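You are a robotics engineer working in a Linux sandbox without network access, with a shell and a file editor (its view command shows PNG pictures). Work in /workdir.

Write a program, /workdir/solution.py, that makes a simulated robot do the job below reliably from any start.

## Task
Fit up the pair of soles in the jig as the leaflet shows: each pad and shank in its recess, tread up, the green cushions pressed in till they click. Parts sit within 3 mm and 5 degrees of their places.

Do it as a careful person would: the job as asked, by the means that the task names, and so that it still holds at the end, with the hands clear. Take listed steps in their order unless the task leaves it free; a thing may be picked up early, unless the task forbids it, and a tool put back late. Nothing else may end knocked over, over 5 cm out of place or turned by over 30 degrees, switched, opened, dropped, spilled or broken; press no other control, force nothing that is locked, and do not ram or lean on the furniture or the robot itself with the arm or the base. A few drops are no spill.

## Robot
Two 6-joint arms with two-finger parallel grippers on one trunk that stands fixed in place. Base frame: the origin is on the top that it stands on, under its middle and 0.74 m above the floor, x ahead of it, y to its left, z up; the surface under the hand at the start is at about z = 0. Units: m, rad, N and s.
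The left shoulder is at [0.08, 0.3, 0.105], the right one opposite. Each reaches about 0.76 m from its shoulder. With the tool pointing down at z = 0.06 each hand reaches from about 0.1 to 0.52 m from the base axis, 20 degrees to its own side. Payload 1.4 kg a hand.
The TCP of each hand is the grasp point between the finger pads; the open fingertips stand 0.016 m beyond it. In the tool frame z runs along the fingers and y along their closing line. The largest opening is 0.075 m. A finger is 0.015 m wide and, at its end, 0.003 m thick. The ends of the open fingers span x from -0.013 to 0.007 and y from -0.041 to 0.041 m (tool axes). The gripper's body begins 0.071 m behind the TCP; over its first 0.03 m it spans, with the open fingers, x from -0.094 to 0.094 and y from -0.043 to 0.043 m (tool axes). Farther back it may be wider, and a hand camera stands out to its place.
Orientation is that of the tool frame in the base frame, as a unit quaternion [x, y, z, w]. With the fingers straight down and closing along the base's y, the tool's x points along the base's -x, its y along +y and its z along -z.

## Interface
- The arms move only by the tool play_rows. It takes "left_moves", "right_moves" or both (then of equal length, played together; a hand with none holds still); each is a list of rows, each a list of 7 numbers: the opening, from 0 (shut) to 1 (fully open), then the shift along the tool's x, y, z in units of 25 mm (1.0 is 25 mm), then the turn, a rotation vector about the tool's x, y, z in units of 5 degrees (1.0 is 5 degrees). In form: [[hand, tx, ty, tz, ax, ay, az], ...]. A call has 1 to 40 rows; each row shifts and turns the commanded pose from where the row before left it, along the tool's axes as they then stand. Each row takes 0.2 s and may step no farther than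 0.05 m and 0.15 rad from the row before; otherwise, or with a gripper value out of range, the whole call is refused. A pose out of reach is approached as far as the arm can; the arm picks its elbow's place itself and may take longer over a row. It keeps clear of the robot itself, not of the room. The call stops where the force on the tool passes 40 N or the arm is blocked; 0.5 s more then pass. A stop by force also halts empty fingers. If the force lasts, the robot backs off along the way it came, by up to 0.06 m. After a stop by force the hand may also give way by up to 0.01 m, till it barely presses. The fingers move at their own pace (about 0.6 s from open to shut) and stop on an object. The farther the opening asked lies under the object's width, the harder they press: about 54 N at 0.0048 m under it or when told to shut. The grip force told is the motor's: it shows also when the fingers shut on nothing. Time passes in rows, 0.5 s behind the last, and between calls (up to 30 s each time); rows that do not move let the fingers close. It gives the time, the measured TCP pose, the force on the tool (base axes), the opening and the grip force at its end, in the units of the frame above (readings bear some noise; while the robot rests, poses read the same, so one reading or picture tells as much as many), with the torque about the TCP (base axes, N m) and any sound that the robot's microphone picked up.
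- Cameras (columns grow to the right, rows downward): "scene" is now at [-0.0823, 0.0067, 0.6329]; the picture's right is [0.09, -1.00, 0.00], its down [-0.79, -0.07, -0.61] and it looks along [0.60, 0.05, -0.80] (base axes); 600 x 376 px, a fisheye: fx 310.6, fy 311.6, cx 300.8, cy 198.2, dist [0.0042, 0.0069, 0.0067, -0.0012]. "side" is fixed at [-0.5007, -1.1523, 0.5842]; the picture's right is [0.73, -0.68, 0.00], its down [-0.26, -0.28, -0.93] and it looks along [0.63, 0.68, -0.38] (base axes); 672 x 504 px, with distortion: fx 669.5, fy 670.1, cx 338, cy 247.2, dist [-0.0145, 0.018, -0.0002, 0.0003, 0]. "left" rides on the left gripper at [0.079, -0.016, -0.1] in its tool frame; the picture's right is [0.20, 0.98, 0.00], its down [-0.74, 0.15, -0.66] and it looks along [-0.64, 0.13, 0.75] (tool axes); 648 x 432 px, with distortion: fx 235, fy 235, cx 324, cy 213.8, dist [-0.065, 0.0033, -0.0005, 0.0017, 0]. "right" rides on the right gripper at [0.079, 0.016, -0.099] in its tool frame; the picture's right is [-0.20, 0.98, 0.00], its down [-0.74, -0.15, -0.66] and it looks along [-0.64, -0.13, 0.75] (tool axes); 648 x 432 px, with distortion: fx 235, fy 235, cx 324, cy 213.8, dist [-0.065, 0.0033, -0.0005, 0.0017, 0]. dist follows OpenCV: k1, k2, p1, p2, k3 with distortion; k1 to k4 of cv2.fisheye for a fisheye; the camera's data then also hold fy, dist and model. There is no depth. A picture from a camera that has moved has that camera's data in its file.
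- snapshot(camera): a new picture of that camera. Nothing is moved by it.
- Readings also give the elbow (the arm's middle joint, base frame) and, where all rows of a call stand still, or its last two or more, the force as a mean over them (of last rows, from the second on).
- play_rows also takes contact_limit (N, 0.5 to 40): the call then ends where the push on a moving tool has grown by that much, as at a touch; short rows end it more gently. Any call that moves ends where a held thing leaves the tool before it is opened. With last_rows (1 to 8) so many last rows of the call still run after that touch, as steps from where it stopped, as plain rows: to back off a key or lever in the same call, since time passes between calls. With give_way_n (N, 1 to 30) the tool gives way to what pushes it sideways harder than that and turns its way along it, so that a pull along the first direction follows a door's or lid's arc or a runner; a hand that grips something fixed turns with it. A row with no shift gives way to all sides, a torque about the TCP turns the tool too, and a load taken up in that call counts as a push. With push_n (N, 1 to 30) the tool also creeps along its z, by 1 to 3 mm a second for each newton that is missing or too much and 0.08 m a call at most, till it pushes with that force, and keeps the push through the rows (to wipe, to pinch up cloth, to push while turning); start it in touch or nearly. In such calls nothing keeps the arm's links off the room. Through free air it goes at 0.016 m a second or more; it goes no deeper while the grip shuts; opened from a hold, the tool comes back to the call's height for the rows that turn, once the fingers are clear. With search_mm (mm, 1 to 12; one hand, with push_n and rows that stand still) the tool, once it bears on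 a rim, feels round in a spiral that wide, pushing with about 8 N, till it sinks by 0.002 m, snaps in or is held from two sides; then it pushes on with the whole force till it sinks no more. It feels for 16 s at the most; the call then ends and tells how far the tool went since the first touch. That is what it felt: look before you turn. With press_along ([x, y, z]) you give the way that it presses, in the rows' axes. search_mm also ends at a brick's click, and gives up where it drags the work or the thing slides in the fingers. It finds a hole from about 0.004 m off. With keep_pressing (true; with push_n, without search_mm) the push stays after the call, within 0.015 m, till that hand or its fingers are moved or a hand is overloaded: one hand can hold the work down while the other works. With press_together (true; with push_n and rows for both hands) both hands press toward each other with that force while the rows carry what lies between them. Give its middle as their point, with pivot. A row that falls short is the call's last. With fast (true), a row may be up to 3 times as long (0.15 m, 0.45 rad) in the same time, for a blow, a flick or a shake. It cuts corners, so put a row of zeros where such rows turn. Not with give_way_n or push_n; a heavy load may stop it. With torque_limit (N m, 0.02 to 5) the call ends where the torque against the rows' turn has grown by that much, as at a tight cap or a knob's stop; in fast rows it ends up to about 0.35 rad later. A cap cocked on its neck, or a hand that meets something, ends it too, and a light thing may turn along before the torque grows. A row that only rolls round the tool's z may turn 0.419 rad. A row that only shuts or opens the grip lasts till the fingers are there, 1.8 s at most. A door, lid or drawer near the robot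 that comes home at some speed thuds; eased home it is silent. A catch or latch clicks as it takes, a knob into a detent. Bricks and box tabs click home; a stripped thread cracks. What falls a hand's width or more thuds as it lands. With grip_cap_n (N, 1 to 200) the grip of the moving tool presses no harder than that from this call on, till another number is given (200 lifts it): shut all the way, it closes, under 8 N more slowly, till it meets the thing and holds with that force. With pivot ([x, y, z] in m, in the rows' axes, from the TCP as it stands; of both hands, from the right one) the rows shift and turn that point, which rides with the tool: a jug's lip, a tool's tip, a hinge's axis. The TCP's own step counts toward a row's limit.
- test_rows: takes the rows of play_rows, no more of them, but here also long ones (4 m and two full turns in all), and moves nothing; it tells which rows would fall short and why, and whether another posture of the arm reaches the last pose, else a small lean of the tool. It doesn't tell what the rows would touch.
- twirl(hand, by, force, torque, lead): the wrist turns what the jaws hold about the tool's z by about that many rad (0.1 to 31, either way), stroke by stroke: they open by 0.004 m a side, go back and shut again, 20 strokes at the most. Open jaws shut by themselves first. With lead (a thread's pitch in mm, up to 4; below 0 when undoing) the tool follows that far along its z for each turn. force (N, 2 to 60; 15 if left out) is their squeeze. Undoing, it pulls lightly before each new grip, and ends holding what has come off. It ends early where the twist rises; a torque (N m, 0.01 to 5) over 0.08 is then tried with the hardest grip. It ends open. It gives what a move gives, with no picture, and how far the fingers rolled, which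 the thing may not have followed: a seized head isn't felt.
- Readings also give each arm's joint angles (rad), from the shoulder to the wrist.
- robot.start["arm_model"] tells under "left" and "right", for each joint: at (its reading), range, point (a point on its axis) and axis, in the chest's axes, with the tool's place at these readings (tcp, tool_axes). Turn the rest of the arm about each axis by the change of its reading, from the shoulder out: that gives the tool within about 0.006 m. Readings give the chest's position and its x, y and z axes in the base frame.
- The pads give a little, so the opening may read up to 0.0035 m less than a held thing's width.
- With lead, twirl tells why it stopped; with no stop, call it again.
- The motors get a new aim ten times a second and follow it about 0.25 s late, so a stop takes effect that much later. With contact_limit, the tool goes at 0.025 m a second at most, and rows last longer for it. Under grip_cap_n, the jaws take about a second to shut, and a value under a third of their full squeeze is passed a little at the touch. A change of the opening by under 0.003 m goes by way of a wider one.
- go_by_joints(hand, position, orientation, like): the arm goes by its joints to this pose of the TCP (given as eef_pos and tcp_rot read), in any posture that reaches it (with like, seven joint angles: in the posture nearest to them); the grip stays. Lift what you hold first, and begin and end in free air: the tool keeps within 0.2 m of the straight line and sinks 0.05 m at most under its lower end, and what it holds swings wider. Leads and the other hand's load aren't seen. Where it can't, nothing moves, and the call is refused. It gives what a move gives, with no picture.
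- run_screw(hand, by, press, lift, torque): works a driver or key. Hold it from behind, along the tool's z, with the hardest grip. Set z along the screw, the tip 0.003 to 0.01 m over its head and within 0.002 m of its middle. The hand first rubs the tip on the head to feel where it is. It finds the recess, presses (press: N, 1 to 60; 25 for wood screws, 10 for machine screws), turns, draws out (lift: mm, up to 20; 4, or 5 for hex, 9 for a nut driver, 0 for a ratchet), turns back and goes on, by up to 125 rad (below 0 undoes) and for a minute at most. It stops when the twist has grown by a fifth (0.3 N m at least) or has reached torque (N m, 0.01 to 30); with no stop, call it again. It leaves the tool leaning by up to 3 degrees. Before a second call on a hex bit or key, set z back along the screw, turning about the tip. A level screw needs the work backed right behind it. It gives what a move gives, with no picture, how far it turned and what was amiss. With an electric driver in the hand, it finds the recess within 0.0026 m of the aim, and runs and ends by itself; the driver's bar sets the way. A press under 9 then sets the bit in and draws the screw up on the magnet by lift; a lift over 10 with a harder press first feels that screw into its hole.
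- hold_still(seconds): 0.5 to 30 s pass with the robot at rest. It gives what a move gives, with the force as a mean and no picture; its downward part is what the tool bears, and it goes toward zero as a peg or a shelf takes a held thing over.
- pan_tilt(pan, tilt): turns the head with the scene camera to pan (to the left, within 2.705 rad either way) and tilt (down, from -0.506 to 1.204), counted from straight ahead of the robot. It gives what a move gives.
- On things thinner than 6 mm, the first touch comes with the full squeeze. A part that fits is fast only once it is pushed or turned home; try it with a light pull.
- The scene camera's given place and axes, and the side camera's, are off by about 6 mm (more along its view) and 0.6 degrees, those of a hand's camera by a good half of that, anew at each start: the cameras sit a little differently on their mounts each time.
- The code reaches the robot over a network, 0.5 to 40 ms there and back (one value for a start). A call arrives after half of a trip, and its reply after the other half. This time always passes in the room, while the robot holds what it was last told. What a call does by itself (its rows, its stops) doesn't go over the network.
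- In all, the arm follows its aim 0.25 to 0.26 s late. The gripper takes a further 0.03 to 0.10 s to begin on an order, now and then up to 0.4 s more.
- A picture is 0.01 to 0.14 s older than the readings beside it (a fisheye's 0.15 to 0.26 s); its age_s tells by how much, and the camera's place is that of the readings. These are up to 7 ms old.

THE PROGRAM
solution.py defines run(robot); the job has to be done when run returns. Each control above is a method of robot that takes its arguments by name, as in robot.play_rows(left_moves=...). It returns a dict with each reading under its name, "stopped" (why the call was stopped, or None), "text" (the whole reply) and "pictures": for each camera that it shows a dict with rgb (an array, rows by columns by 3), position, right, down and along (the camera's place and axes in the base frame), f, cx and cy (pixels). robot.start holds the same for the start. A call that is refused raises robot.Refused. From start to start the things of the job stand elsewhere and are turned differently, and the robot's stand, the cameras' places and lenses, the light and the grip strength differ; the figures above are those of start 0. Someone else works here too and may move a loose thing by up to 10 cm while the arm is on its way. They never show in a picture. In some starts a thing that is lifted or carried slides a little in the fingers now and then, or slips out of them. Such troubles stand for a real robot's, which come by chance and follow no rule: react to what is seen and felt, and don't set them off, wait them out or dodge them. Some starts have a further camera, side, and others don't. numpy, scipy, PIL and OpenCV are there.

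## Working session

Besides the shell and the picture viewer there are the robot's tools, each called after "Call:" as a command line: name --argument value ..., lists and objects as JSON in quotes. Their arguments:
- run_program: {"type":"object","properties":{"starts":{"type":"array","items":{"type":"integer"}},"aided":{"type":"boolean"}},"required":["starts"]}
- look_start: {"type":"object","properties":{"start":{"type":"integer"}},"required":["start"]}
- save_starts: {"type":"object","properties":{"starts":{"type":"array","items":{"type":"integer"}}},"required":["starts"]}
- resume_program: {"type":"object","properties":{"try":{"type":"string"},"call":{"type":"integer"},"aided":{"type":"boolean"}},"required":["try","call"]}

Start 0 reads:
clock: 0.0
left_eef_pos: [0.3969, 0.2938, 0.1083]
left_tcp_rot: [-0.003, 1.0, -0.006, -0.003]
left_ft_force: [-0.2, -0.2, -0.9]
left_torque: [0.0, -0.02, 0.03]
left_gripper_width: 0.0748
left_finger_force: 0.0
left_joint angles: [0.01, 0.429, 0.0, 1.368, 1.349, 1.559, 0.014]
left_elbow: [0.1864, 0.2985, 0.3436]
right_eef_pos: [0.398, -0.2942, 0.125]
right_tcp_rot: [0.003, 1.0, 0.005, -0.004]
right_ft_force: [-0.1, 0.5, -0.5]
right_torque: [0.03, -0.03, -0.03]
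right_gripper_width: 0.075
right_finger_force: 0.1
right_joint angles: [0.01, 0.44, 0.0, 1.286, 1.422, 1.56, 0.016]
right_elbow: [0.1927, -0.2995, 0.345]
chest position: [-0.0, -0.0001, 0.1051]
chest axes: [[1.0, 0.0, 0.0], [0.0, 1.0, 0.0], [0.0, 0.0, 1.0]]
head pan, tilt: [0.086, 0.92]
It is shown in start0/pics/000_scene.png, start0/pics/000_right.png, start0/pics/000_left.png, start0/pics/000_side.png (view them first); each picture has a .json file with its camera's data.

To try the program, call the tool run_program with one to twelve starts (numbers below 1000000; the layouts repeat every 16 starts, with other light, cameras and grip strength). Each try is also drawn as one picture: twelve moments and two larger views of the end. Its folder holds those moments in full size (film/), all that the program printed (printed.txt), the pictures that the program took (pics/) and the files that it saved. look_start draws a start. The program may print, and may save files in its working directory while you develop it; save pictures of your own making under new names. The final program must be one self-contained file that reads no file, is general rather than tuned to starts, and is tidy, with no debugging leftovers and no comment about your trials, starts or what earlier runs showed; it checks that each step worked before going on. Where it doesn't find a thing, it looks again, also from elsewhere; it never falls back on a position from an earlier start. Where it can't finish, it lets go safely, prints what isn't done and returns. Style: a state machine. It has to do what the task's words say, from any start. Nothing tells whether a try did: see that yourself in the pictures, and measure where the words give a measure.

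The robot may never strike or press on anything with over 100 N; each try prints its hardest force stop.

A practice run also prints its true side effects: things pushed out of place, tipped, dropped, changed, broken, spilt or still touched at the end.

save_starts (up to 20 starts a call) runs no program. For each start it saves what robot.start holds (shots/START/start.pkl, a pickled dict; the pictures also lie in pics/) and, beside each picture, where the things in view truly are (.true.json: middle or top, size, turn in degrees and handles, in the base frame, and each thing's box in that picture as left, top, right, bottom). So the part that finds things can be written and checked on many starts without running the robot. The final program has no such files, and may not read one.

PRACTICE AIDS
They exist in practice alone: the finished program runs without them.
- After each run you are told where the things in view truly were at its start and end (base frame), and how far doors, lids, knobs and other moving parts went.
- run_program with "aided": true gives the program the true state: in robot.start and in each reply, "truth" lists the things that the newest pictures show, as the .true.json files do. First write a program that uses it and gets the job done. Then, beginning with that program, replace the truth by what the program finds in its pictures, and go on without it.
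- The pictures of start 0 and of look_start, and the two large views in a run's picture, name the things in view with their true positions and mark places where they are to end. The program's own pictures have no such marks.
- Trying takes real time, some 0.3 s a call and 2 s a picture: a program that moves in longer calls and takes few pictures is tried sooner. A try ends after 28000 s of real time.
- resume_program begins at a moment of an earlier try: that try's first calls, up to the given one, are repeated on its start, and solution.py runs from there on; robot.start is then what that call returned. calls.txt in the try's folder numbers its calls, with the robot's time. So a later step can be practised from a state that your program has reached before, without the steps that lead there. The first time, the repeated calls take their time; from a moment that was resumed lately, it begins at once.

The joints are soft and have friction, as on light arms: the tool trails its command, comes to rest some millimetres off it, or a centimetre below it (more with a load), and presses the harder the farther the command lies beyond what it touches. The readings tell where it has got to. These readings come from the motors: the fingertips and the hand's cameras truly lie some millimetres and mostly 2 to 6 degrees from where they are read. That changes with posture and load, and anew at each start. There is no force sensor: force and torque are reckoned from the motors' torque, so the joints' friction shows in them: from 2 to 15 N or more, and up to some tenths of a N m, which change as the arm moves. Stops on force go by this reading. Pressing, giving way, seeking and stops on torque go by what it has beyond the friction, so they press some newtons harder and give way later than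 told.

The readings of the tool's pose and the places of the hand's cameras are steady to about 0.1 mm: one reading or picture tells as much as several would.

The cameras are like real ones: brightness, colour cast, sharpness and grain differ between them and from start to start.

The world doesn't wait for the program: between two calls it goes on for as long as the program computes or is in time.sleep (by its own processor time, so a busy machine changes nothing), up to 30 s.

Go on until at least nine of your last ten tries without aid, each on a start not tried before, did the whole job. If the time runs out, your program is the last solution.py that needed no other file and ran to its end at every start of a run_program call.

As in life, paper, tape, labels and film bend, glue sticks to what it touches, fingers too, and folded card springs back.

```bash
cd /workdir; ls -laR . | head -50; cat start0/pics/*.json; nproc; python3 -c "import cv2, scipy, numpy; print(cv2.__version__, scipy.__version__, numpy.__version__)"
```

```text
.:
total 16
drwxr-xr-x  4 agent agent 4096 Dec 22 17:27 .
drwxr-xr-x 22 root  root  4096 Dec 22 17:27 ..
drwxr-xr-x  2 agent agent 4096 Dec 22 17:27 pics
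drwxr-xr-x  3 agent agent 4096 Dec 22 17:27 start0

./pics:
total 8
drwxr-xr-x 2 agent agent 4096 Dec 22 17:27 .
drwxr-xr-x 4 agent agent 4096 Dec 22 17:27 ..

./start0:
total 12
drwxr-xr-x 3 agent agent 4096 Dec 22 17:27 .
drwxr-xr-x 4 agent agent 4096 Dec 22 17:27 ..
drwxr-xr-x 2 agent agent 4096 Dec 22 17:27 pics

./start0/pics:
total 1396
drwxr-xr-x 2 agent agent   4096 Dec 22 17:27 .
drwxr-xr-x 3 agent agent   4096 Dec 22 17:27 ..
-rw-r--r-- 1 agent agent    276 Jan  1  1970 000_left.json
-rw-r--r-- 1 agent agent 313422 Jan  1  1970 000_left.png
-rw-r--r-- 1 agent agent    277 Jan  1  1970 000_right.json
-rw-r--r-- 1 agent agent 346931 Jan  1  1970 000_right.png
-rw-r--r-- 1 agent agent    274 Jan  1  1970 000_scene.json
-rw-r--r-- 1 agent agent 289576 Jan  1  1970 000_scene.png
-rw-r--r-- 1 agent agent    277 Jan  1  1970 000_side.json
-rw-r--r-- 1 agent agent 446816 Jan  1  1970 000_side.png
{"position": [0.3179, 0.2788, 0.2086], "right": [-0.2063, 0.9784, -0.0101], "down": [0.7406, 0.1629, 0.6519], "along": [0.6395, 0.1271, -0.7582], "f": 235.0, "cx": 324.0, "cy": 213.8, "fy": 235.0, "dist": [-0.065, 0.0033, -0.0005, 0.0017, 0], "model": "radial", "age_s": 0.03}{"position": [0.3191, -0.2779, 0.2261], "right": [0.2093, 0.9778, 0.0102], "down": [0.742, -0.1656, 0.6496], "along": [0.6368, -0.1284, -0.7603], "f": 235.0, "cx": 324.0, "cy": 213.8, "fy": 235.0, "dist": [-0.065, 0.0033, -0.0005, 0.0017, 0], "model": "radial", "age_s": 0.047}{"position": [-0.0823, 0.0067, 0.6329], "right": [0.086, -0.9963, 0.0], "down": [-0.7926, -0.0684, -0.6059], "along": [0.6037, 0.0521, -0.7955], "f": 310.6, "cx": 300.8, "cy": 198.2, "fy": 311.6, "dist": [0.0042, 0.0069, 0.0067, -0.0012], "model": "fisheye", "age_s": 0.164}{"position": [-0.5007, -1.1523, 0.5842], "right": [0.7328, -0.6804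, 0.0], "down": [-0.2585, -0.2784, -0.925], "along": [0.6294, 0.6779, -0.3799], "f": 669.5, "cx": 338.0, "cy": 247.2, "fy": 670.1, "dist": [-0.0145, 0.018, -0.0002, 0.0003, 0], "model": "radial", "age_s": 0.027}2
4.12.0 1.16.1 2.3.5
```

View /workdir/start0/pics/000_scene.png

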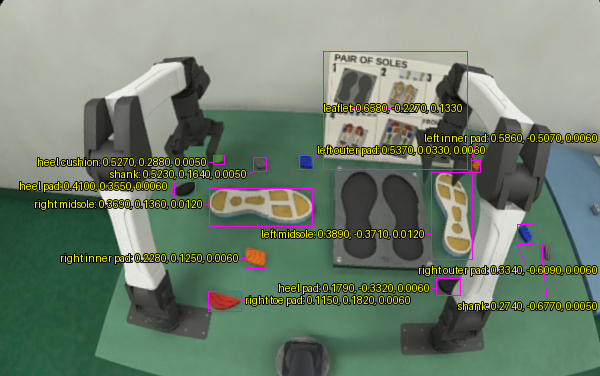

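View /workdir/start0/pics/000_right.png

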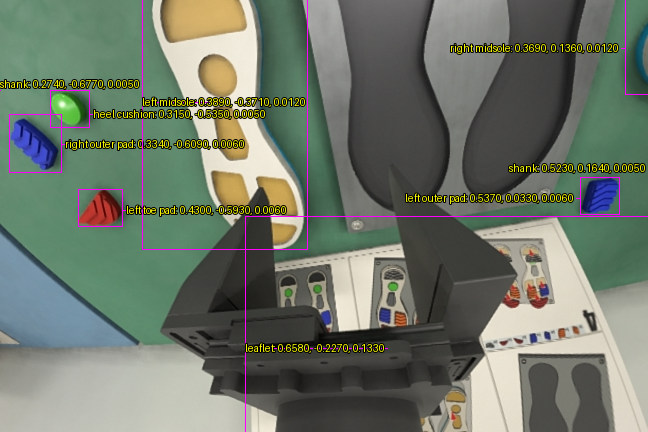

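View /workdir/start0/pics/000_left.png

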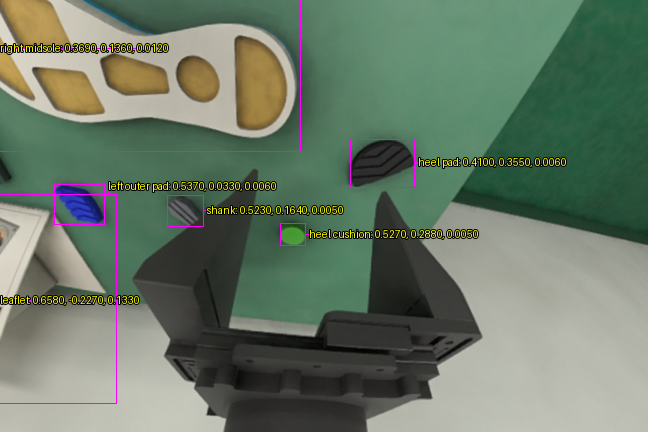

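View /workdir/start0/pics/000_side.png

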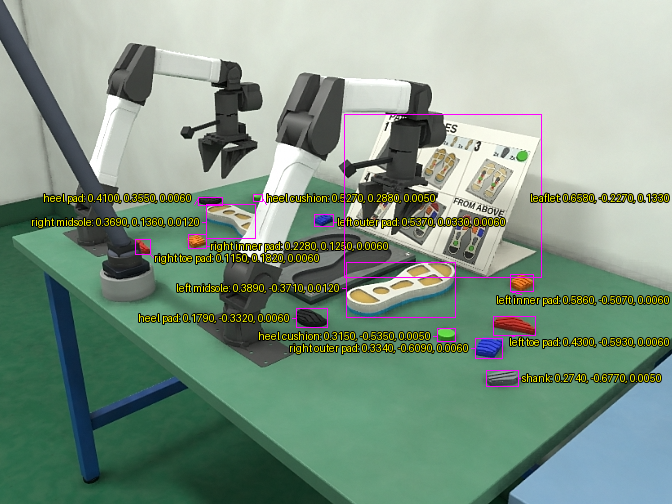

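Call:
save_starts --starts '[0,1,2,3,4,5,6,7,8,9,10,11,12,13,14,15]'

```text
shots/0: start.pkl, pics/000_scene.true.json, pics/000_right.true.json, pics/000_left.true.json, pics/000_side.true.json
shots/1: start.pkl, pics/000_scene.true.json, pics/000_right.true.json, pics/000_left.true.json, pics/000_side.true.json
shots/2: start.pkl, pics/000_scene.true.json, pics/000_right.true.json, pics/000_left.true.json, pics/000_side.true.json
shots/3: start.pkl, pics/000_scene.true.json, pics/000_right.true.json, pics/000_left.true.json, pics/000_side.true.json
shots/4: start.pkl, pics/000_scene.true.json, pics/000_right.true.json, pics/000_left.true.json, pics/000_side.true.json
shots/5: start.pkl, pics/000_scene.true.json, pics/000_right.true.json, pics/000_left.true.json, pics/000_side.true.json
shots/6: start.pkl, pics/000_scene.true.json, pics/000_right.true.json, pics/000_left.true.json, pics/000_side.true.json
shots/7: start.pkl, pics/000_scene.true.json, pics/000_right.true.json, pics/000_left.true.json, pics/000_side.true.json
shots/8: start.pkl, pics/000_scene.true.json, pics/000_right.true.json, pics/000_left.true.json, pics/000_side.true.json
shots/9: start.pkl, pics/000_scene.true.json, pics/000_right.true.json, pics/000_left.true.json, pics/000_side.true.json
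shots/10: start.pkl, pics/000_scene.true.json, pics/000_right.true.json, pics/000_left.true.json, pics/000_side.true.json
shots/11: start.pkl, pics/000_scene.true.json, pics/000_right.true.json, pics/000_left.true.json, pics/000_side.true.json
shots/12: start.pkl, pics/000_scene.true.json, pics/000_right.true.json, pics/000_left.true.json, pics/000_side.true.json
shots/13: start.pkl, pics/000_scene.true.json, pics/000_right.true.json, pics/000_left.true.json, pics/000_side.true.json
shots/14: start.pkl, pics/000_scene.true.json, pics/000_right.true.json, pics/000_left.true.json, pics/000_side.true.json
shots/15: start.pkl, pics/000_scene.true.json, pics/000_right.true.json, pics/000_left.true.json, pics/000_side.true.json
```

```bash
cd /workdir; ls -la shots/0 shots/0/pics; cat shots/0/pics/000_scene.true.json; echo; python3 -c "
import pickle
s=pickle.load(open('shots/0/start.pkl','rb'))
for k,v in s.items():
    if k=='pictures':
        for c,p in v.items(): print(c,{a:(b if a!='rgb' else b.shape) for a,b in p.items()})
    else: print(k,':',v)
"
```

```text
shots/0:
total 3312
drwxr-xr-x  3 agent agent    4096 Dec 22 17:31 .
drwxr-xr-x 18 agent agent    4096 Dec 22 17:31 ..
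drwxr-xr-x  2 agent agent    4096 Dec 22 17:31 pics
-rw-r--r--  1 agent agent 3378047 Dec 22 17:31 start.pkl

shots/0/pics:
total 1400
drwxr-xr-x 2 agent agent   4096 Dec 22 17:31 .
drwxr-xr-x 3 agent agent   4096 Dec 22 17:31 ..
-rw-r--r-- 1 agent agent    276 Jan  1  1970 000_left.json
-rw-r--r-- 1 agent agent 318033 Jan  1  1970 000_left.png
-rw-r--r-- 1 agent agent   2321 Jan  1  1970 000_left.true.json
-rw-r--r-- 1 agent agent    277 Jan  1  1970 000_right.json
-rw-r--r-- 1 agent agent 344364 Jan  1  1970 000_right.png
-rw-r--r-- 1 agent agent   2400 Jan  1  1970 000_right.true.json
-rw-r--r-- 1 agent agent    274 Jan  1  1970 000_scene.json
-rw-r--r-- 1 agent agent 276127 Jan  1  1970 000_scene.png
-rw-r--r-- 1 agent agent   2524 Jan  1  1970 000_scene.true.json
-rw-r--r-- 1 agent agent    277 Jan  1  1970 000_side.json
-rw-r--r-- 1 agent agent 443184 Jan  1  1970 000_side.png
-rw-r--r-- 1 agent agent   2554 Jan  1  1970 000_side.true.json
{"time_s": 0.0, "things": [{"name": "right midsole", "centre": [0.369, 0.136, 0.012], "size": [0.096, 0.262, 0.024], "yaw": -177.0, "tilt": 0, "foot_top_z": [0.0, 0.024], "box": [209, 188, 312, 226]}, {"name": "heel pad", "centre": [0.179, -0.332, 0.006], "size": [0.063, 0.036, 0.011], "yaw": -90.0, "tilt": 0, "foot_top_z": [0.0, 0.011], "box": [436, 278, 460, 295]}, {"name": "shank", "centre": [0.523, 0.164, 0.005], "size": [0.028, 0.048, 0.01], "yaw": 130.0, "tilt": 0, "foot_top_z": [0.0, 0.01], "box": [253, 157, 266, 171]}, {"name": "right outer pad", "centre": [0.334, -0.609, 0.006], "size": [0.034, 0.051, 0.011], "yaw": -73.0, "tilt": 0, "foot_top_z": [0.0, 0.011], "box": [517, 224, 533, 244]}, {"name": "right inner pad", "centre": [0.228, 0.125, 0.006], "size": [0.035, 0.052, 0.011], "yaw": 170.0, "tilt": 0, "foot_top_z": [0.0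, 0.011], "box": [245, 249, 265, 268]}, {"name": "right toe pad", "centre": [0.115, 0.182, 0.006], "size": [0.07, 0.044, 0.011], "yaw": 68.0, "tilt": 0, "foot_top_z": [0.0, 0.011], "box": [208, 291, 241, 311]}, {"name": "left midsole", "centre": [0.389, -0.371, 0.012], "size": [0.096, 0.262, 0.024], "yaw": -97.0, "tilt": 0, "foot_top_z": [0.0, 0.024], "box": [431, 172, 472, 259]}, {"name": "heel pad", "centre": [0.41, 0.355, 0.006], "size": [0.063, 0.036, 0.011], "yaw": -52.0, "tilt": 0, "foot_top_z": [0.0, 0.011], "box": [174, 181, 195, 197]}, {"name": "shank", "centre": [0.274, -0.677, 0.005], "size": [0.028, 0.048, 0.01], "yaw": -118.0, "tilt": 0, "foot_top_z": [0.0, 0.01], "box": [542, 243, 553, 261]}, {"name": "left outer pad", "centre": [0.537, 0.033, 0.006], "size": [0.034, 0.051, 0.011], "yaw": 100.0, "tilt": 0, "foot_top_z": [0.0, 0.011], "box": [299, 155, 313, 169]}, {"name": "left inner pad", "centre": [0.586, -0.507, 0.006], "size": [0.035, 0.052, 0.011], "yaw": -89.0, "tilt": 0, "foot_top_z": [0.0, 0.011], "box": [471, 160, 480, 172]}, {"name": "left toe pad", "centre": [0.43, -0.593, 0.006], "size": [0.07, 0.044, 0.011], "yaw": -52.0, "tilt": 0, "foot_top_z": [0.0, 0.011]}, {"name": "heel cushion", "centre": [0.527, 0.288, 0.005], "size": [0.03, 0.03, 0.01], "yaw": -132.0, "tilt": 0, "foot_top_z": [0.0, 0.01], "box": [213, 155, 224, 164]}, {"name": "heel cushion", "centre": [0.315, -0.535, 0.005], "size": [0.03, 0.03, 0.01], "yaw": 5.0, "tilt": 0, "foot_top_z": [0.0, 0.01]}, {"name": "leaflet", "centre": [0.658, -0.227, 0.133], "size": [0.42, 0.193, 0.265], "yaw": -90.0, "tilt": 0, "foot_top_z": [0.0, 0.265], "box": [323, 51, 467, 169]}]}
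stopped : None
text : clock: 0.0
left_eef_pos: [0.3969, 0.2938, 0.1083]
left_tcp_rot: [-0.003, 1.0, -0.006, -0.003]
left_ft_force: [-0.2, -0.2, -0.9]
left_torque: [0.0, -0.02, 0.03]
left_gripper_width: 0.0748
left_finger_force: 0.0
left_joint angles: [0.01, 0.429, 0.0, 1.368, 1.349, 1.559, 0.014]
left_elbow: [0.1864, 0.2985, 0.3436]
right_eef_pos: [0.398, -0.2942, 0.125]
right_tcp_rot: [0.003, 1.0, 0.005, -0.004]
right_ft_force: [-0.1, 0.5, -0.5]
right_torque: [0.03, -0.03, -0.03]
right_gripper_width: 0.075
right_finger_force: 0.1
right_joint angles: [0.01, 0.44, 0.0, 1.286, 1.422, 1.56, 0.016]
right_elbow: [0.1927, -0.2995, 0.345]
chest position: [-0.0, -0.0001, 0.1051]
chest axes: [[1.0, 0.0, 0.0], [0.0, 1.0, 0.0], [0.0, 0.0, 1.0]]
head pan, tilt: [0.086, 0.92]
clock : 0.0
left_eef_pos : [0.3969, 0.2938, 0.1083]
left_tcp_rot : [-0.003, 1.0, -0.006, -0.003]
left_ft_force : [-0.2, -0.2, -0.9]
left_torque : [0.0, -0.02, 0.03]
left_gripper_width : 0.0748
left_finger_force : 0.0
left_joint angles : [0.01, 0.429, 0.0, 1.368, 1.349, 1.559, 0.014]
left_elbow : [0.1864, 0.2985, 0.3436]
right_eef_pos : [0.398, -0.2942, 0.125]
right_tcp_rot : [0.003, 1.0, 0.005, -0.004]
right_ft_force : [-0.1, 0.5, -0.5]
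right_torque : [0.03, -0.03, -0.03]
right_gripper_width : 0.075
right_finger_force : 0.1
right_joint angles : [0.01, 0.44, 0.0, 1.286, 1.422, 1.56, 0.016]
right_elbow : [0.1927, -0.2995, 0.345]
chest position : [-0.0, -0.0001, 0.1051]
chest axes : [[1.0, 0.0, 0.0], [0.0, 1.0, 0.0], [0.0, 0.0, 1.0]]
head pan, tilt : [0.086, 0.92]
scene {'position': array([-0.0823,  0.0067,  0.6329]), 'right': array([ 0.086 , -0.9963,  0.    ]), 'down': array([-0.7926, -0.0684, -0.6059]), 'along': array([ 0.6037,  0.0521, -0.7955]), 'f': 310.6, 'cx': 300.8, 'cy': 198.2, 'fy': 311.6, 'dist': array([ 0.0042,  0.0069,  0.0067, -0.0012]), 'model': 'fisheye', 'age_s': 0.164, 'rgb': (376, 600, 3)}
right {'position': array([ 0.3191, -0.2779,  0.2261]), 'right': array([0.2093, 0.9778, 0.0102]), 'down': array([ 0.742 , -0.1656,  0.6496]), 'along': array([ 0.6368, -0.1284, -0.7603]), 'f': 235.0, 'cx': 324.0, 'cy': 213.8, 'fy': 235.0, 'dist': array([-0.065 ,  0.0033, -0.0005,  0.0017,  0.    ]), 'model': 'radial', 'age_s': 0.047, 'rgb': (432, 648, 3)}
left {'position': array([0.3179, 0.2788, 0.2086]), 'right': array([-0.2063,  0.9784, -0.0101]), 'down': array([0.7406, 0.1629, 0.6519]), 'along': array([ 0.6395,  0.1271, -0.7582]), 'f': 235.0, 'cx': 324.0, 'cy': 213.8, 'fy': 235.0, 'dist': array([-0.065 ,  0.0033, -0.0005,  0.0017,  0.    ]), 'model': 'radial', 'age_s': 0.03, 'rgb': (432, 648, 3)}
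side {'position': array([-0.5007, -1.1523,  0.5842]), 'right': array([ 0.7328, -0.6804,  0.    ]), 'down': array([-0.2585, -0.2784, -0.925 ]), 'along': array([ 0.6294,  0.6779, -0.3799]), 'f': 669.5, 'cx': 338.0, 'cy': 247.2, 'fy': 670.1, 'dist': array([-0.0145,  0.018 , -0.0002,  0.0003,  0.    ]), 'model': 'radial', 'age_s': 0.027, 'rgb': (504, 672, 3)}
arm_model : {'left': {'at': [0.00995, 0.42935, 0.0, 1.36904, 1.34827, 1.55788, 0.01466], 'range': [[-2.58309, 3.01942], [-1.53589, 2.05949], [0.0, 0.0], [0.03491, 3.05433], [-1.53589, 1.53589], [0.03491, 3.10669], [-2.05949, 2.05949]], 'point': [[0.06, 0.3, -0.0409], [0.08, 0.2998, 0.0], [0.08, 0.2998, 0.0], [0.1899, 0.2987, 0.2401], [0.4421, 0.2962, 0.2433], [0.4812, 0.2958, 0.1691], [0.4415, 0.2958, 0.134]], 'axis': [[0.0, 0.0, -1.0], [0.0099, 1.0, 0.0], [0.0, 0.0, 0.0], [0.0099, 1.0, 0.0], [0.0099, 1.0, 0.0], [0.9999, -0.0099, -0.005], [0.0052, 0.0129, 0.9999]], 'slides': [False, False, False, False, False, False, False], 'tcp': [0.3969, 0.2938, 0.0032], 'tool_axes': [[-1.0, -0.0048, 0.0052], [-0.0049, 0.9999, -0.0129], [-0.0052, -0.0129, -0.9999]]}, 'right': {'at': [0.00995, 0.44052, 0.0, 1.28648, 1.42227, 1.56032, 0.01501], 'range': [[-2.58309, 3.01942], [-1.53589, 2.05949], [0.0, 0.0], [0.03491, 3.05433], [-1.53589, 1.53589], [0.03491, 3.10669], [-2.05949, 2.05949]], 'point': [[0.06, -0.3, -0.0409], [0.08, -0.2998, 0.0], [0.08, -0.2998, 0.0], [0.1926, -0.2987, 0.2388], [0.4439, -0.2962, 0.26], [0.4828, -0.2958, 0.1857], [0.4431, -0.2958, 0.1507]], 'axis': [[0.0, 0.0, 1.0], [-0.0099, 1.0, 0.0], [0.0, 0.0, 0.0], [-0.0099, 1.0, 0.0], [-0.0099, 1.0, 0.0], [-0.9999, -0.0099, 0.0077], [-0.0078, 0.0104, -0.9999]], 'slides': [False, False, False, False, False, False, False], 'tcp': [0.398, -0.2943, 0.0201], 'tool_axes': [[-1.0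, 0.0052, 0.0079], [0.0052, 0.9999, 0.0103], [-0.0078, 0.0104, -0.9999]]}}
```

```bash
cd /workdir; mkdir -p v; python3 -c "
from PIL import Image
import numpy as np
ims=[Image.open(f'shots/{i}/pics/000_scene.png') for i in range(16)]
for k in range(2):
    W=Image.new('RGB',(1800,376*3))
    for j in range(9):
        i=k*9+j
        if i<16: W.paste(ims[i],((j%3)*600,(j//3)*376))
    W.save(f'v/scenes{k}.png')
"
python3 -c "
import json,glob
for i in range(16):
    T={}
    for f in glob.glob(f'shots/{i}/pics/*.true.json'):
        for t in json.load(open(f))['things']:
            T[(t['name'],tuple(t['centre']))]=t
    print('start',i,len(T),[f.split('_')[-1] for f in glob.glob(f'shots/{i}/pics/*.png')])
    for k in sorted(T): 
        t=T[k]
        print('   ',t['name'],t['centre'],t['size'],t['yaw'],t['tilt'])
" > v/truth.txt; head -70 v/truth.txt
```

```text
start 0 15 ['scene.png', 'left.png', 'right.png', 'side.png']
    heel cushion [0.315, -0.535, 0.005] [0.03, 0.03, 0.01] 5.0 0
    heel cushion [0.527, 0.288, 0.005] [0.03, 0.03, 0.01] -132.0 0
    heel pad [0.179, -0.332, 0.006] [0.063, 0.036, 0.011] -90.0 0
    heel pad [0.41, 0.355, 0.006] [0.063, 0.036, 0.011] -52.0 0
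    leaflet [0.658, -0.227, 0.133] [0.42, 0.193, 0.265] -90.0 0
    left inner pad [0.586, -0.507, 0.006] [0.035, 0.052, 0.011] -89.0 0
    left midsole [0.389, -0.371, 0.012] [0.096, 0.262, 0.024] -97.0 0
    left outer pad [0.537, 0.033, 0.006] [0.034, 0.051, 0.011] 100.0 0
    left toe pad [0.43, -0.593, 0.006] [0.07, 0.044, 0.011] -52.0 0
    right inner pad [0.228, 0.125, 0.006] [0.035, 0.052, 0.011] 170.0 0
    right midsole [0.369, 0.136, 0.012] [0.096, 0.262, 0.024] -177.0 0
    right outer pad [0.334, -0.609, 0.006] [0.034, 0.051, 0.011] -73.0 0
    right toe pad [0.115, 0.182, 0.006] [0.07, 0.044, 0.011] 68.0 0
    shank [0.274, -0.677, 0.005] [0.028, 0.048, 0.01] -118.0 0
    shank [0.523, 0.164, 0.005] [0.028, 0.048, 0.01] 130.0 0
start 1 15 ['scene.png', 'left.png', 'right.png', 'side.png']
    heel cushion [0.241, -0.31, 0.005] [0.03, 0.03, 0.01] 19.0 0
    heel cushion [0.525, 0.408, 0.005] [0.03, 0.03, 0.01] 5.0 0
    heel pad [0.17, -0.208, 0.006] [0.063, 0.036, 0.011] 118.0 0
    heel pad [0.379, 0.346, 0.006] [0.063, 0.036, 0.011] 100.0 0
    leaflet [0.644, 0.004, 0.133] [0.42, 0.193, 0.265] -91.0 0
    left inner pad [0.494, -0.31, 0.006] [0.035, 0.052, 0.011] 67.0 0
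    left midsole [0.352, -0.206, 0.012] [0.096, 0.262, 0.024] -91.0 0
    left outer pad [0.526, 0.341, 0.006] [0.034, 0.051, 0.011] -135.0 0
    left toe pad [0.148, -0.077, 0.006] [0.07, 0.044, 0.011] -63.0 0
    right inner pad [0.15, 0.262, 0.006] [0.035, 0.052, 0.011] -119.0 0
    right midsole [0.37, 0.224, 0.012] [0.096, 0.262, 0.024] -88.0 0
    right outer pad [0.266, -0.386, 0.006] [0.034, 0.051, 0.011] -106.0 0
    right toe pad [0.132, 0.062, 0.006] [0.07, 0.044, 0.011] 14.0 0
    shank [0.345, -0.446, 0.005] [0.028, 0.048, 0.01] 67.0 0
    shank [0.426, 0.547, 0.005] [0.028, 0.048, 0.01] -90.0 0
start 2 15 ['scene.png', 'left.png', 'right.png', 'side.png']
    heel cushion [0.172, -0.471, 0.005] [0.03, 0.03, 0.01] -111.0 0
    heel cushion [0.371, 0.231, 0.005] [0.03, 0.03, 0.01] -96.0 0
    heel pad [0.101, 0.023, 0.006] [0.063, 0.036, 0.011] 129.0 0
    heel pad [0.645, -0.41, 0.006] [0.063, 0.036, 0.011] -106.0 0
    leaflet [0.642, -0.079, 0.133] [0.42, 0.193, 0.265] -86.0 0
    left inner pad [0.539, -0.443, 0.006] [0.035, 0.052, 0.011] 135.0 0
    left midsole [0.353, -0.262, 0.012] [0.096, 0.262, 0.024] 86.0 0
    left outer pad [0.558, 0.191, 0.006] [0.034, 0.051, 0.011] -48.0 0
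    left toe pad [0.368, -0.389, 0.006] [0.07, 0.044, 0.011] -40.0 0
    right inner pad [0.36, 0.341, 0.006] [0.035, 0.052, 0.011] -44.0 0
    right midsole [0.37, 0.124, 0.012] [0.096, 0.262, 0.024] -88.0 0
    right outer pad [0.299, -0.499, 0.006] [0.034, 0.051, 0.011] -72.0 0
    right toe pad [0.261, 0.375, 0.006] [0.07, 0.044, 0.011] 40.0 0
    shank [0.099, 0.174, 0.005] [0.028, 0.048, 0.01] -149.0 0
    shank [0.426, -0.48, 0.005] [0.028, 0.048, 0.01] 30.0 0
start 3 14 ['scene.png', 'left.png', 'right.png', 'side.png']
    heel cushion [0.308, 0.442, 0.005] [0.03, 0.03, 0.01] -169.0 0
    heel cushion [0.522, -0.094, 0.005] [0.03, 0.03, 0.01] 29.0 0
    heel pad [0.258, 0.529, 0.006] [0.063, 0.036, 0.011] 132.0 0
    heel pad [0.429, -0.356, 0.006] [0.063, 0.036, 0.011] -14.0 0
    left inner pad [0.395, -0.255, 0.006] [0.035, 0.052, 0.011] 134.0 0
    left midsole [0.235, -0.047, 0.012] [0.096, 0.262, 0.024] -86.0 0
    left outer pad [0.681, 0.458, 0.006] [0.034, 0.051, 0.011] 83.0 0
    left toe pad [0.526, -0.224, 0.006] [0.07, 0.044, 0.011] 142.0 0
    right inner pad [0.495, 0.406, 0.006] [0.035, 0.052, 0.011] 57.0 0
    right midsole [0.275, 0.311, 0.012] [0.096, 0.262, 0.024] -93.0 0
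    right outer pad [0.263, -0.175, 0.006] [0.034, 0.051, 0.011] -132.0 0
    right toe pad [0.379, 0.6, 0.006] [0.07, 0.044, 0.011] -113.0 0
    shank [0.219, 0.65, 0.005] [0.028, 0.048, 0.01] 151.0 0
    shank [0.413, -0.05, 0.005] [0.028, 0.048, 0.01] -61.0 0
start 4 15 ['scene.png', 'left.png', 'right.png', 'side.png']
    heel cushion [0.14, -0.147, 0.005] [0.03, 0.03, 0.01] -82.0 0
    heel cushion [0.257, -0.623, 0.005] [0.03, 0.03, 0.01] -165.0 0
    heel pad [0.407, -0.642, 0.006] [0.063, 0.036, 0.011] 137.0 0
    heel pad [0.434, 0.044, 0.006] [0.063, 0.036, 0.011] 10.0 0
    leaflet [0.656, -0.154, 0.133] [0.42, 0.193, 0.265] -88.0 0
    left inner pad [0.648, -0.659, 0.006] [0.035, 0.052, 0.011] 28.0 0
```

View /workdir/v/scenes0.png

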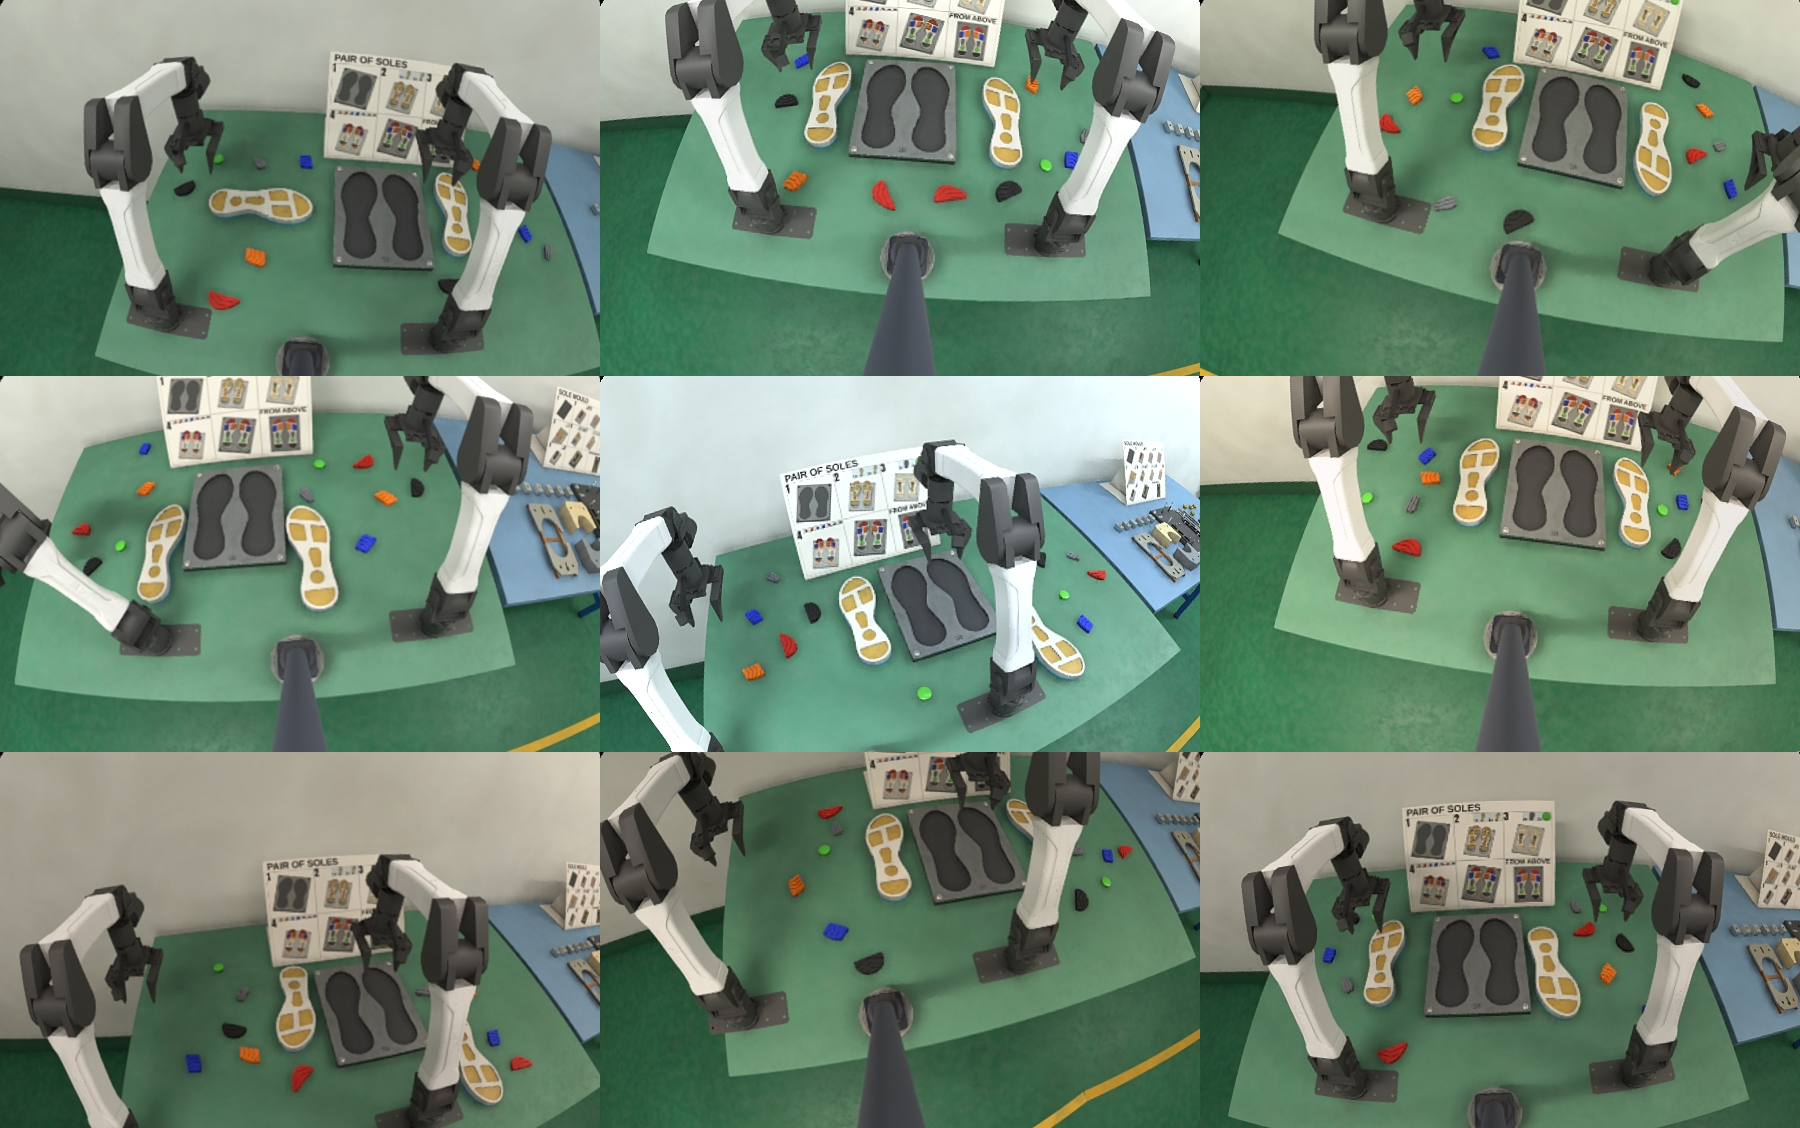

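View /workdir/v/scenes1.png

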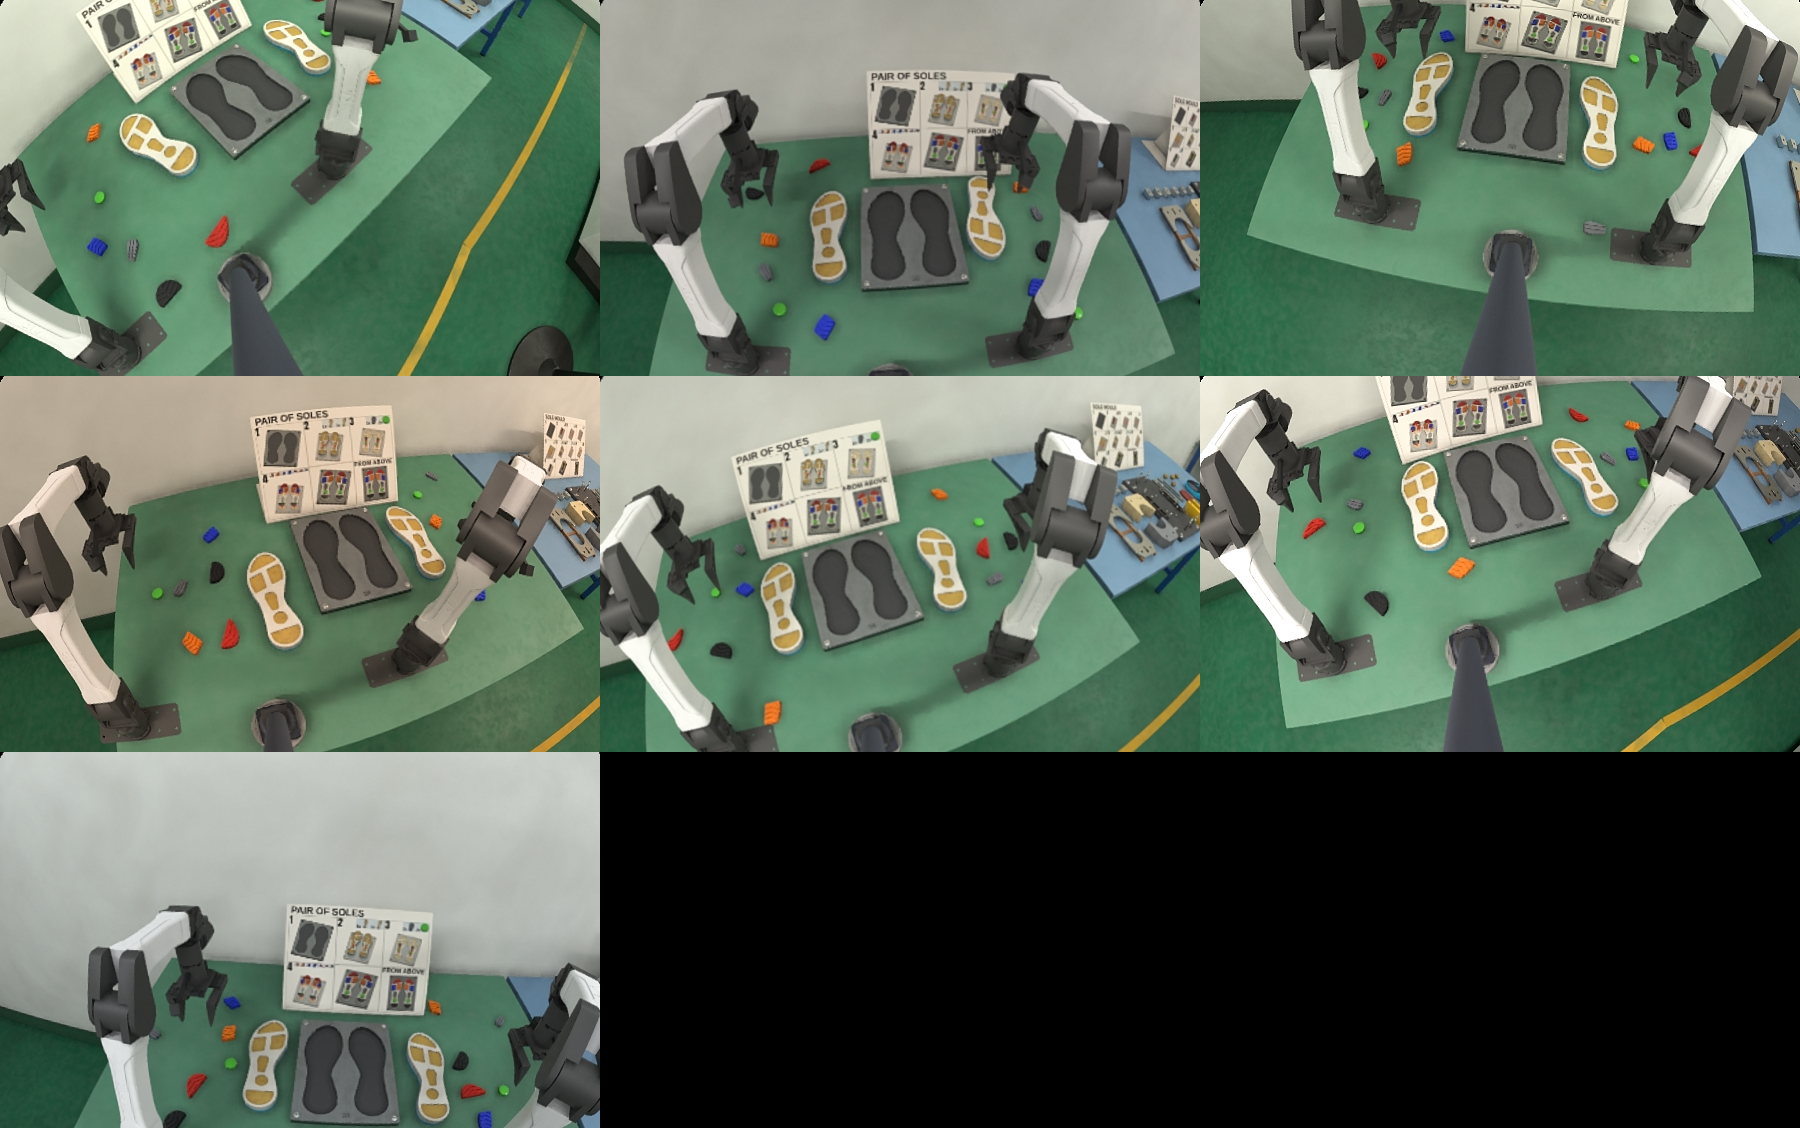

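```bash
cd /workdir; python3 -c "
import json,glob
for i in range(16):
    T={}
    for f in glob.glob(f'shots/{i}/pics/*.true.json'):
        for t in json.load(open(f))['things']:
            T[(t['name'],tuple(t['centre']))]=t
    print('start',i,len(T),len(glob.glob(f'shots/{i}/pics/*.png')))
    s=''
    for k in sorted(T): 
        t=T[k]
        nm=''.join(w[:2] if j else w[0] for j,w in enumerate(t['name'].split())) if ' ' in t['name'] else t['name'][:4]
        s+=' %s(%d,%d,%d%s)'%(nm,t['centre'][0]*1000,t['centre'][1]*1000,t['yaw'],'' if not t['tilt'] else ' T%d'%t['tilt'])
    print(s)
"; python3 -c "
import json,glob
S=set()
for f in glob.glob('shots/*/pics/*.true.json'):
    for t in json.load(open(f))['things']: S.add((t['name'],tuple(t['size']),tuple(t.keys())))
for s in sorted(S): print(s)
"
python3 -c "
from PIL import Image
a=Image.open('shots/12/pics/000_scene.png').crop((240,20,420,160)).resize((900,700),Image.LANCZOS)
a.save('v/a.png')"
```

```text
start 0 15 4
 hcu(315,-535,5) hcu(527,288,-132) hpa(179,-332,-90) hpa(410,355,-52) leaf(658,-227,-90) linpa(586,-507,-89) lmi(389,-371,-97) loupa(537,33,100) ltopa(430,-593,-52) rinpa(228,125,170) rmi(369,136,-177) roupa(334,-609,-73) rtopa(115,182,68) shan(274,-677,-118) shan(523,164,130)
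start 1 15 4
 hcu(241,-310,19) hcu(525,408,5) hpa(170,-208,118) hpa(379,346,100) leaf(644,4,-91) linpa(494,-310,67) lmi(352,-206,-91) loupa(526,341,-135) ltopa(148,-77,-63) rinpa(150,262,-119) rmi(370,224,-88) roupa(266,-386,-106) rtopa(132,62,14) shan(345,-446,67) shan(426,547,-90)
start 2 15 4
 hcu(172,-471,-111) hcu(371,231,-96) hpa(101,23,129) hpa(645,-410,-106) leaf(642,-79,-86) linpa(539,-443,135) lmi(353,-262,86) loupa(558,191,-48) ltopa(368,-389,-40) rinpa(360,341,-44) rmi(370,124,-88) roupa(299,-499,-72) rtopa(261,375,40) shan(99,174,-149) shan(426,-480,30)
start 3 14 4
 hcu(308,442,-169) hcu(522,-94,29) hpa(258,529,132) hpa(429,-356,-14) linpa(395,-255,134) lmi(235,-47,-86) loupa(681,458,83) ltopa(526,-224,142) rinpa(495,406,57) rmi(275,311,-93) roupa(263,-175,-132) rtopa(379,600,-113) shan(219,650,151) shan(413,-50,-61)
start 4 15 4
 hcu(140,-147,-82) hcu(257,-623,-165) hpa(407,-642,137) hpa(434,44,10) leaf(656,-154,-88) linpa(648,-659,28) lmi(160,-471,99) loupa(466,208,-57) ltopa(280,-803,87) rinpa(297,216,-168) rmi(370,-76,-88) roupa(151,-620,-77) rtopa(352,121,175) shan(379,-770,-48) shan(594,148,-47)
start 5 15 4
 hcu(294,395,78) hcu(361,-353,-47) hpa(250,-371,-45) hpa(481,432,84) leaf(660,-107,-91) linpa(526,-422,44) lmi(370,-264,-92) loupa(442,272,62) ltopa(429,-519,-23) rinpa(367,243,9) rmi(370,124,-88) roupa(404,-423,-93) rtopa(172,248,-113) shan(202,-452,75) shan(286,268,80)
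start 6 15 4
 hcu(538,-527,-173) hcu(582,118,-87) hpa(357,80,-110) hpa(630,-671,-129) leaf(664,-251,-89) linpa(358,-589,-173) lmi(160,-477,89) loupa(277,177,-79) ltopa(101,-621,-85) rinpa(285,42,164) rmi(408,-83,84) roupa(197,-583,-111) rtopa(214,-65,-59) shan(392,-447,177) shan(474,50,-114)
start 7 15 4
 hcu(208,-644,86) hcu(437,79,116) hpa(112,12,-79) hpa(167,-531,-26) leaf(655,-275,-89) linpa(466,-641,88) lmi(385,-483,-87) loupa(202,75,152) ltopa(307,-796,-52) rinpa(346,158,109) rmi(380,-76,-91) roupa(295,-709,-115) rtopa(577,56,79) shan(318,-603,-169) shan(508,41,97)
start 8 15 4
 hcu(543,-338,-118) hcu(548,331,-103) hpa(408,-366,-158) hpa(551,416,68) leaf(653,16,-90) linpa(313,-293,-133) lmi(330,-150,95) loupa(409,450,-89) ltopa(459,-267,138) rinpa(292,461,-27) rmi(377,269,-87) roupa(196,-375,-101) rtopa(133,217,98) shan(310,367,124) shan(553,-257,102)
start 9 14 4
 hcu(380,-611,-168) hcu(391,155,-116) hpa(97,142,96) hpa(431,-678,30) linpa(171,-564,-108) lmi(393,-501,-99) loupa(291,223,-63) ltopa(548,-737,22) rinpa(587,83,57) rmi(397,-37,-73) roupa(255,-634,-115) rtopa(113,-20,91) shan(220,153,-131) shan(285,-715,45)
start 10 15 4
 hcu(107,-431,-105) hcu(179,232,47) hpa(288,-399,148) hpa(530,375,-112) leaf(658,-187,-91) linpa(502,-411,-5) lmi(405,-267,79) loupa(140,129,63) ltopa(377,-560,99) rinpa(366,287,-7) rmi(374,128,-85) roupa(189,-347,-123) rtopa(636,183,-73) shan(273,280,-55) shan(404,-424,100)
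start 11 15 4
 hcu(260,402,-22) hcu(611,-283,161) hpa(361,466,-98) hpa(428,-417,175) leaf(639,-7,-88) linpa(307,-281,-21) lmi(352,-163,-91) loupa(598,269,126) ltopa(329,-454,139) rinpa(194,267,-69) rmi(375,256,-86) roupa(338,-360,-83) rtopa(488,445,-157) shan(86,-163,0) shan(351,375,-97)
start 12 14 4
 hcu(379,231,18) hcu(549,-592,8) hpa(404,67,-10) hpa(447,-792,-164) linpa(423,-587,39) lmi(366,-472,-90) loupa(539,72,-137) ltopa(217,-749,19) rinpa(223,150,133) rmi(287,-56,-85) roupa(160,-576,-117) rtopa(222,59,144) shan(381,167,57) shan(637,-709,-64)
start 13 15 4
 hcu(459,-467,-174) hcu(485,316,23) hpa(301,303,66) hpa(360,-524,-17) leaf(645,-39,-91) linpa(621,-412,98) lmi(343,-285,-102) loupa(463,225,-44) ltopa(364,-427,-10) rinpa(116,194,-105) rmi(370,124,-88) roupa(206,-478,-112) rtopa(367,453,114) shan(261,-404,-168) shan(621,238,-61)
start 14 14 4
 hcu(287,-551,-115) hcu(359,197,-93) hpa(159,171,36) hpa(398,-656,-107) linpa(514,-649,148) lmi(348,-383,-86) loupa(626,179,-46) ltopa(585,-481,44) rinpa(181,-22,-145) rmi(370,24,-88) roupa(397,-574,-110) rtopa(410,330,-83) shan(392,-487,-62) shan(438,208,146)
start 15 14 4
 hcu(294,-487,-53) hcu(357,212,177) hpa(176,309,163) hpa(393,-388,-36) linpa(599,-353,-98) lmi(350,-276,-93) loupa(573,262,-41) ltopa(301,-392,-70) rinpa(455,243,99) rmi(370,124,-88) roupa(216,-406,-102) rtopa(284,287,-33) shan(417,463,155) shan(542,-573,47)
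('heel cushion', (0.03, 0.03, 0.01), ('name', 'centre', 'size', 'yaw', 'tilt', 'foot_top_z'))
('heel cushion', (0.03, 0.03, 0.01), ('name', 'centre', 'size', 'yaw', 'tilt', 'foot_top_z', 'box'))
('heel pad', (0.063, 0.036, 0.011), ('name', 'centre', 'size', 'yaw', 'tilt', 'foot_top_z'))
('heel pad', (0.063, 0.036, 0.011), ('name', 'centre', 'size', 'yaw', 'tilt', 'foot_top_z', 'box'))
('leaflet', (0.42, 0.193, 0.265), ('name', 'centre', 'size', 'yaw', 'tilt', 'foot_top_z', 'box'))
('left inner pad', (0.035, 0.052, 0.011), ('name', 'centre', 'size', 'yaw', 'tilt', 'foot_top_z'))
('left inner pad', (0.035, 0.052, 0.011), ('name', 'centre', 'size', 'yaw', 'tilt', 'foot_top_z', 'box'))
('left midsole', (0.096, 0.262, 0.024), ('name', 'centre', 'size', 'yaw', 'tilt', 'foot_top_z'))
('left midsole', (0.096, 0.262, 0.024), ('name', 'centre', 'size', 'yaw', 'tilt', 'foot_top_z', 'box'))
('left outer pad', (0.034, 0.051, 0.011), ('name', 'centre', 'size', 'yaw', 'tilt', 'foot_top_z'))
('left outer pad', (0.034, 0.051, 0.011), ('name', 'centre', 'size', 'yaw', 'tilt', 'foot_top_z', 'box'))
('left toe pad', (0.07, 0.044, 0.011), ('name', 'centre', 'size', 'yaw', 'tilt', 'foot_top_z'))
('left toe pad', (0.07, 0.044, 0.011), ('name', 'centre', 'size', 'yaw', 'tilt', 'foot_top_z', 'box'))
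('right inner pad', (0.035, 0.052, 0.011), ('name', 'centre', 'size', 'yaw', 'tilt', 'foot_top_z'))
('right inner pad', (0.035, 0.052, 0.011), ('name', 'centre', 'size', 'yaw', 'tilt', 'foot_top_z', 'box'))
('right midsole', (0.096, 0.262, 0.024), ('name', 'centre', 'size', 'yaw', 'tilt', 'foot_top_z'))
('right midsole', (0.096, 0.262, 0.024), ('name', 'centre', 'size', 'yaw', 'tilt', 'foot_top_z', 'box'))
('right outer pad', (0.034, 0.051, 0.011), ('name', 'centre', 'size', 'yaw', 'tilt', 'foot_top_z'))
('right outer pad', (0.034, 0.051, 0.011), ('name', 'centre', 'size', 'yaw', 'tilt', 'foot_top_z', 'box'))
('right toe pad', (0.07, 0.044, 0.011), ('name', 'centre', 'size', 'yaw', 'tilt', 'foot_top_z'))
('right toe pad', (0.07, 0.044, 0.011), ('name', 'centre', 'size', 'yaw', 'tilt', 'foot_top_z', 'box'))
('shank', (0.028, 0.048, 0.01), ('name', 'centre', 'size', 'yaw', 'tilt', 'foot_top_z'))
('shank', (0.028, 0.048, 0.01), ('name', 'centre', 'size', 'yaw', 'tilt', 'foot_top_z', 'box'))
```

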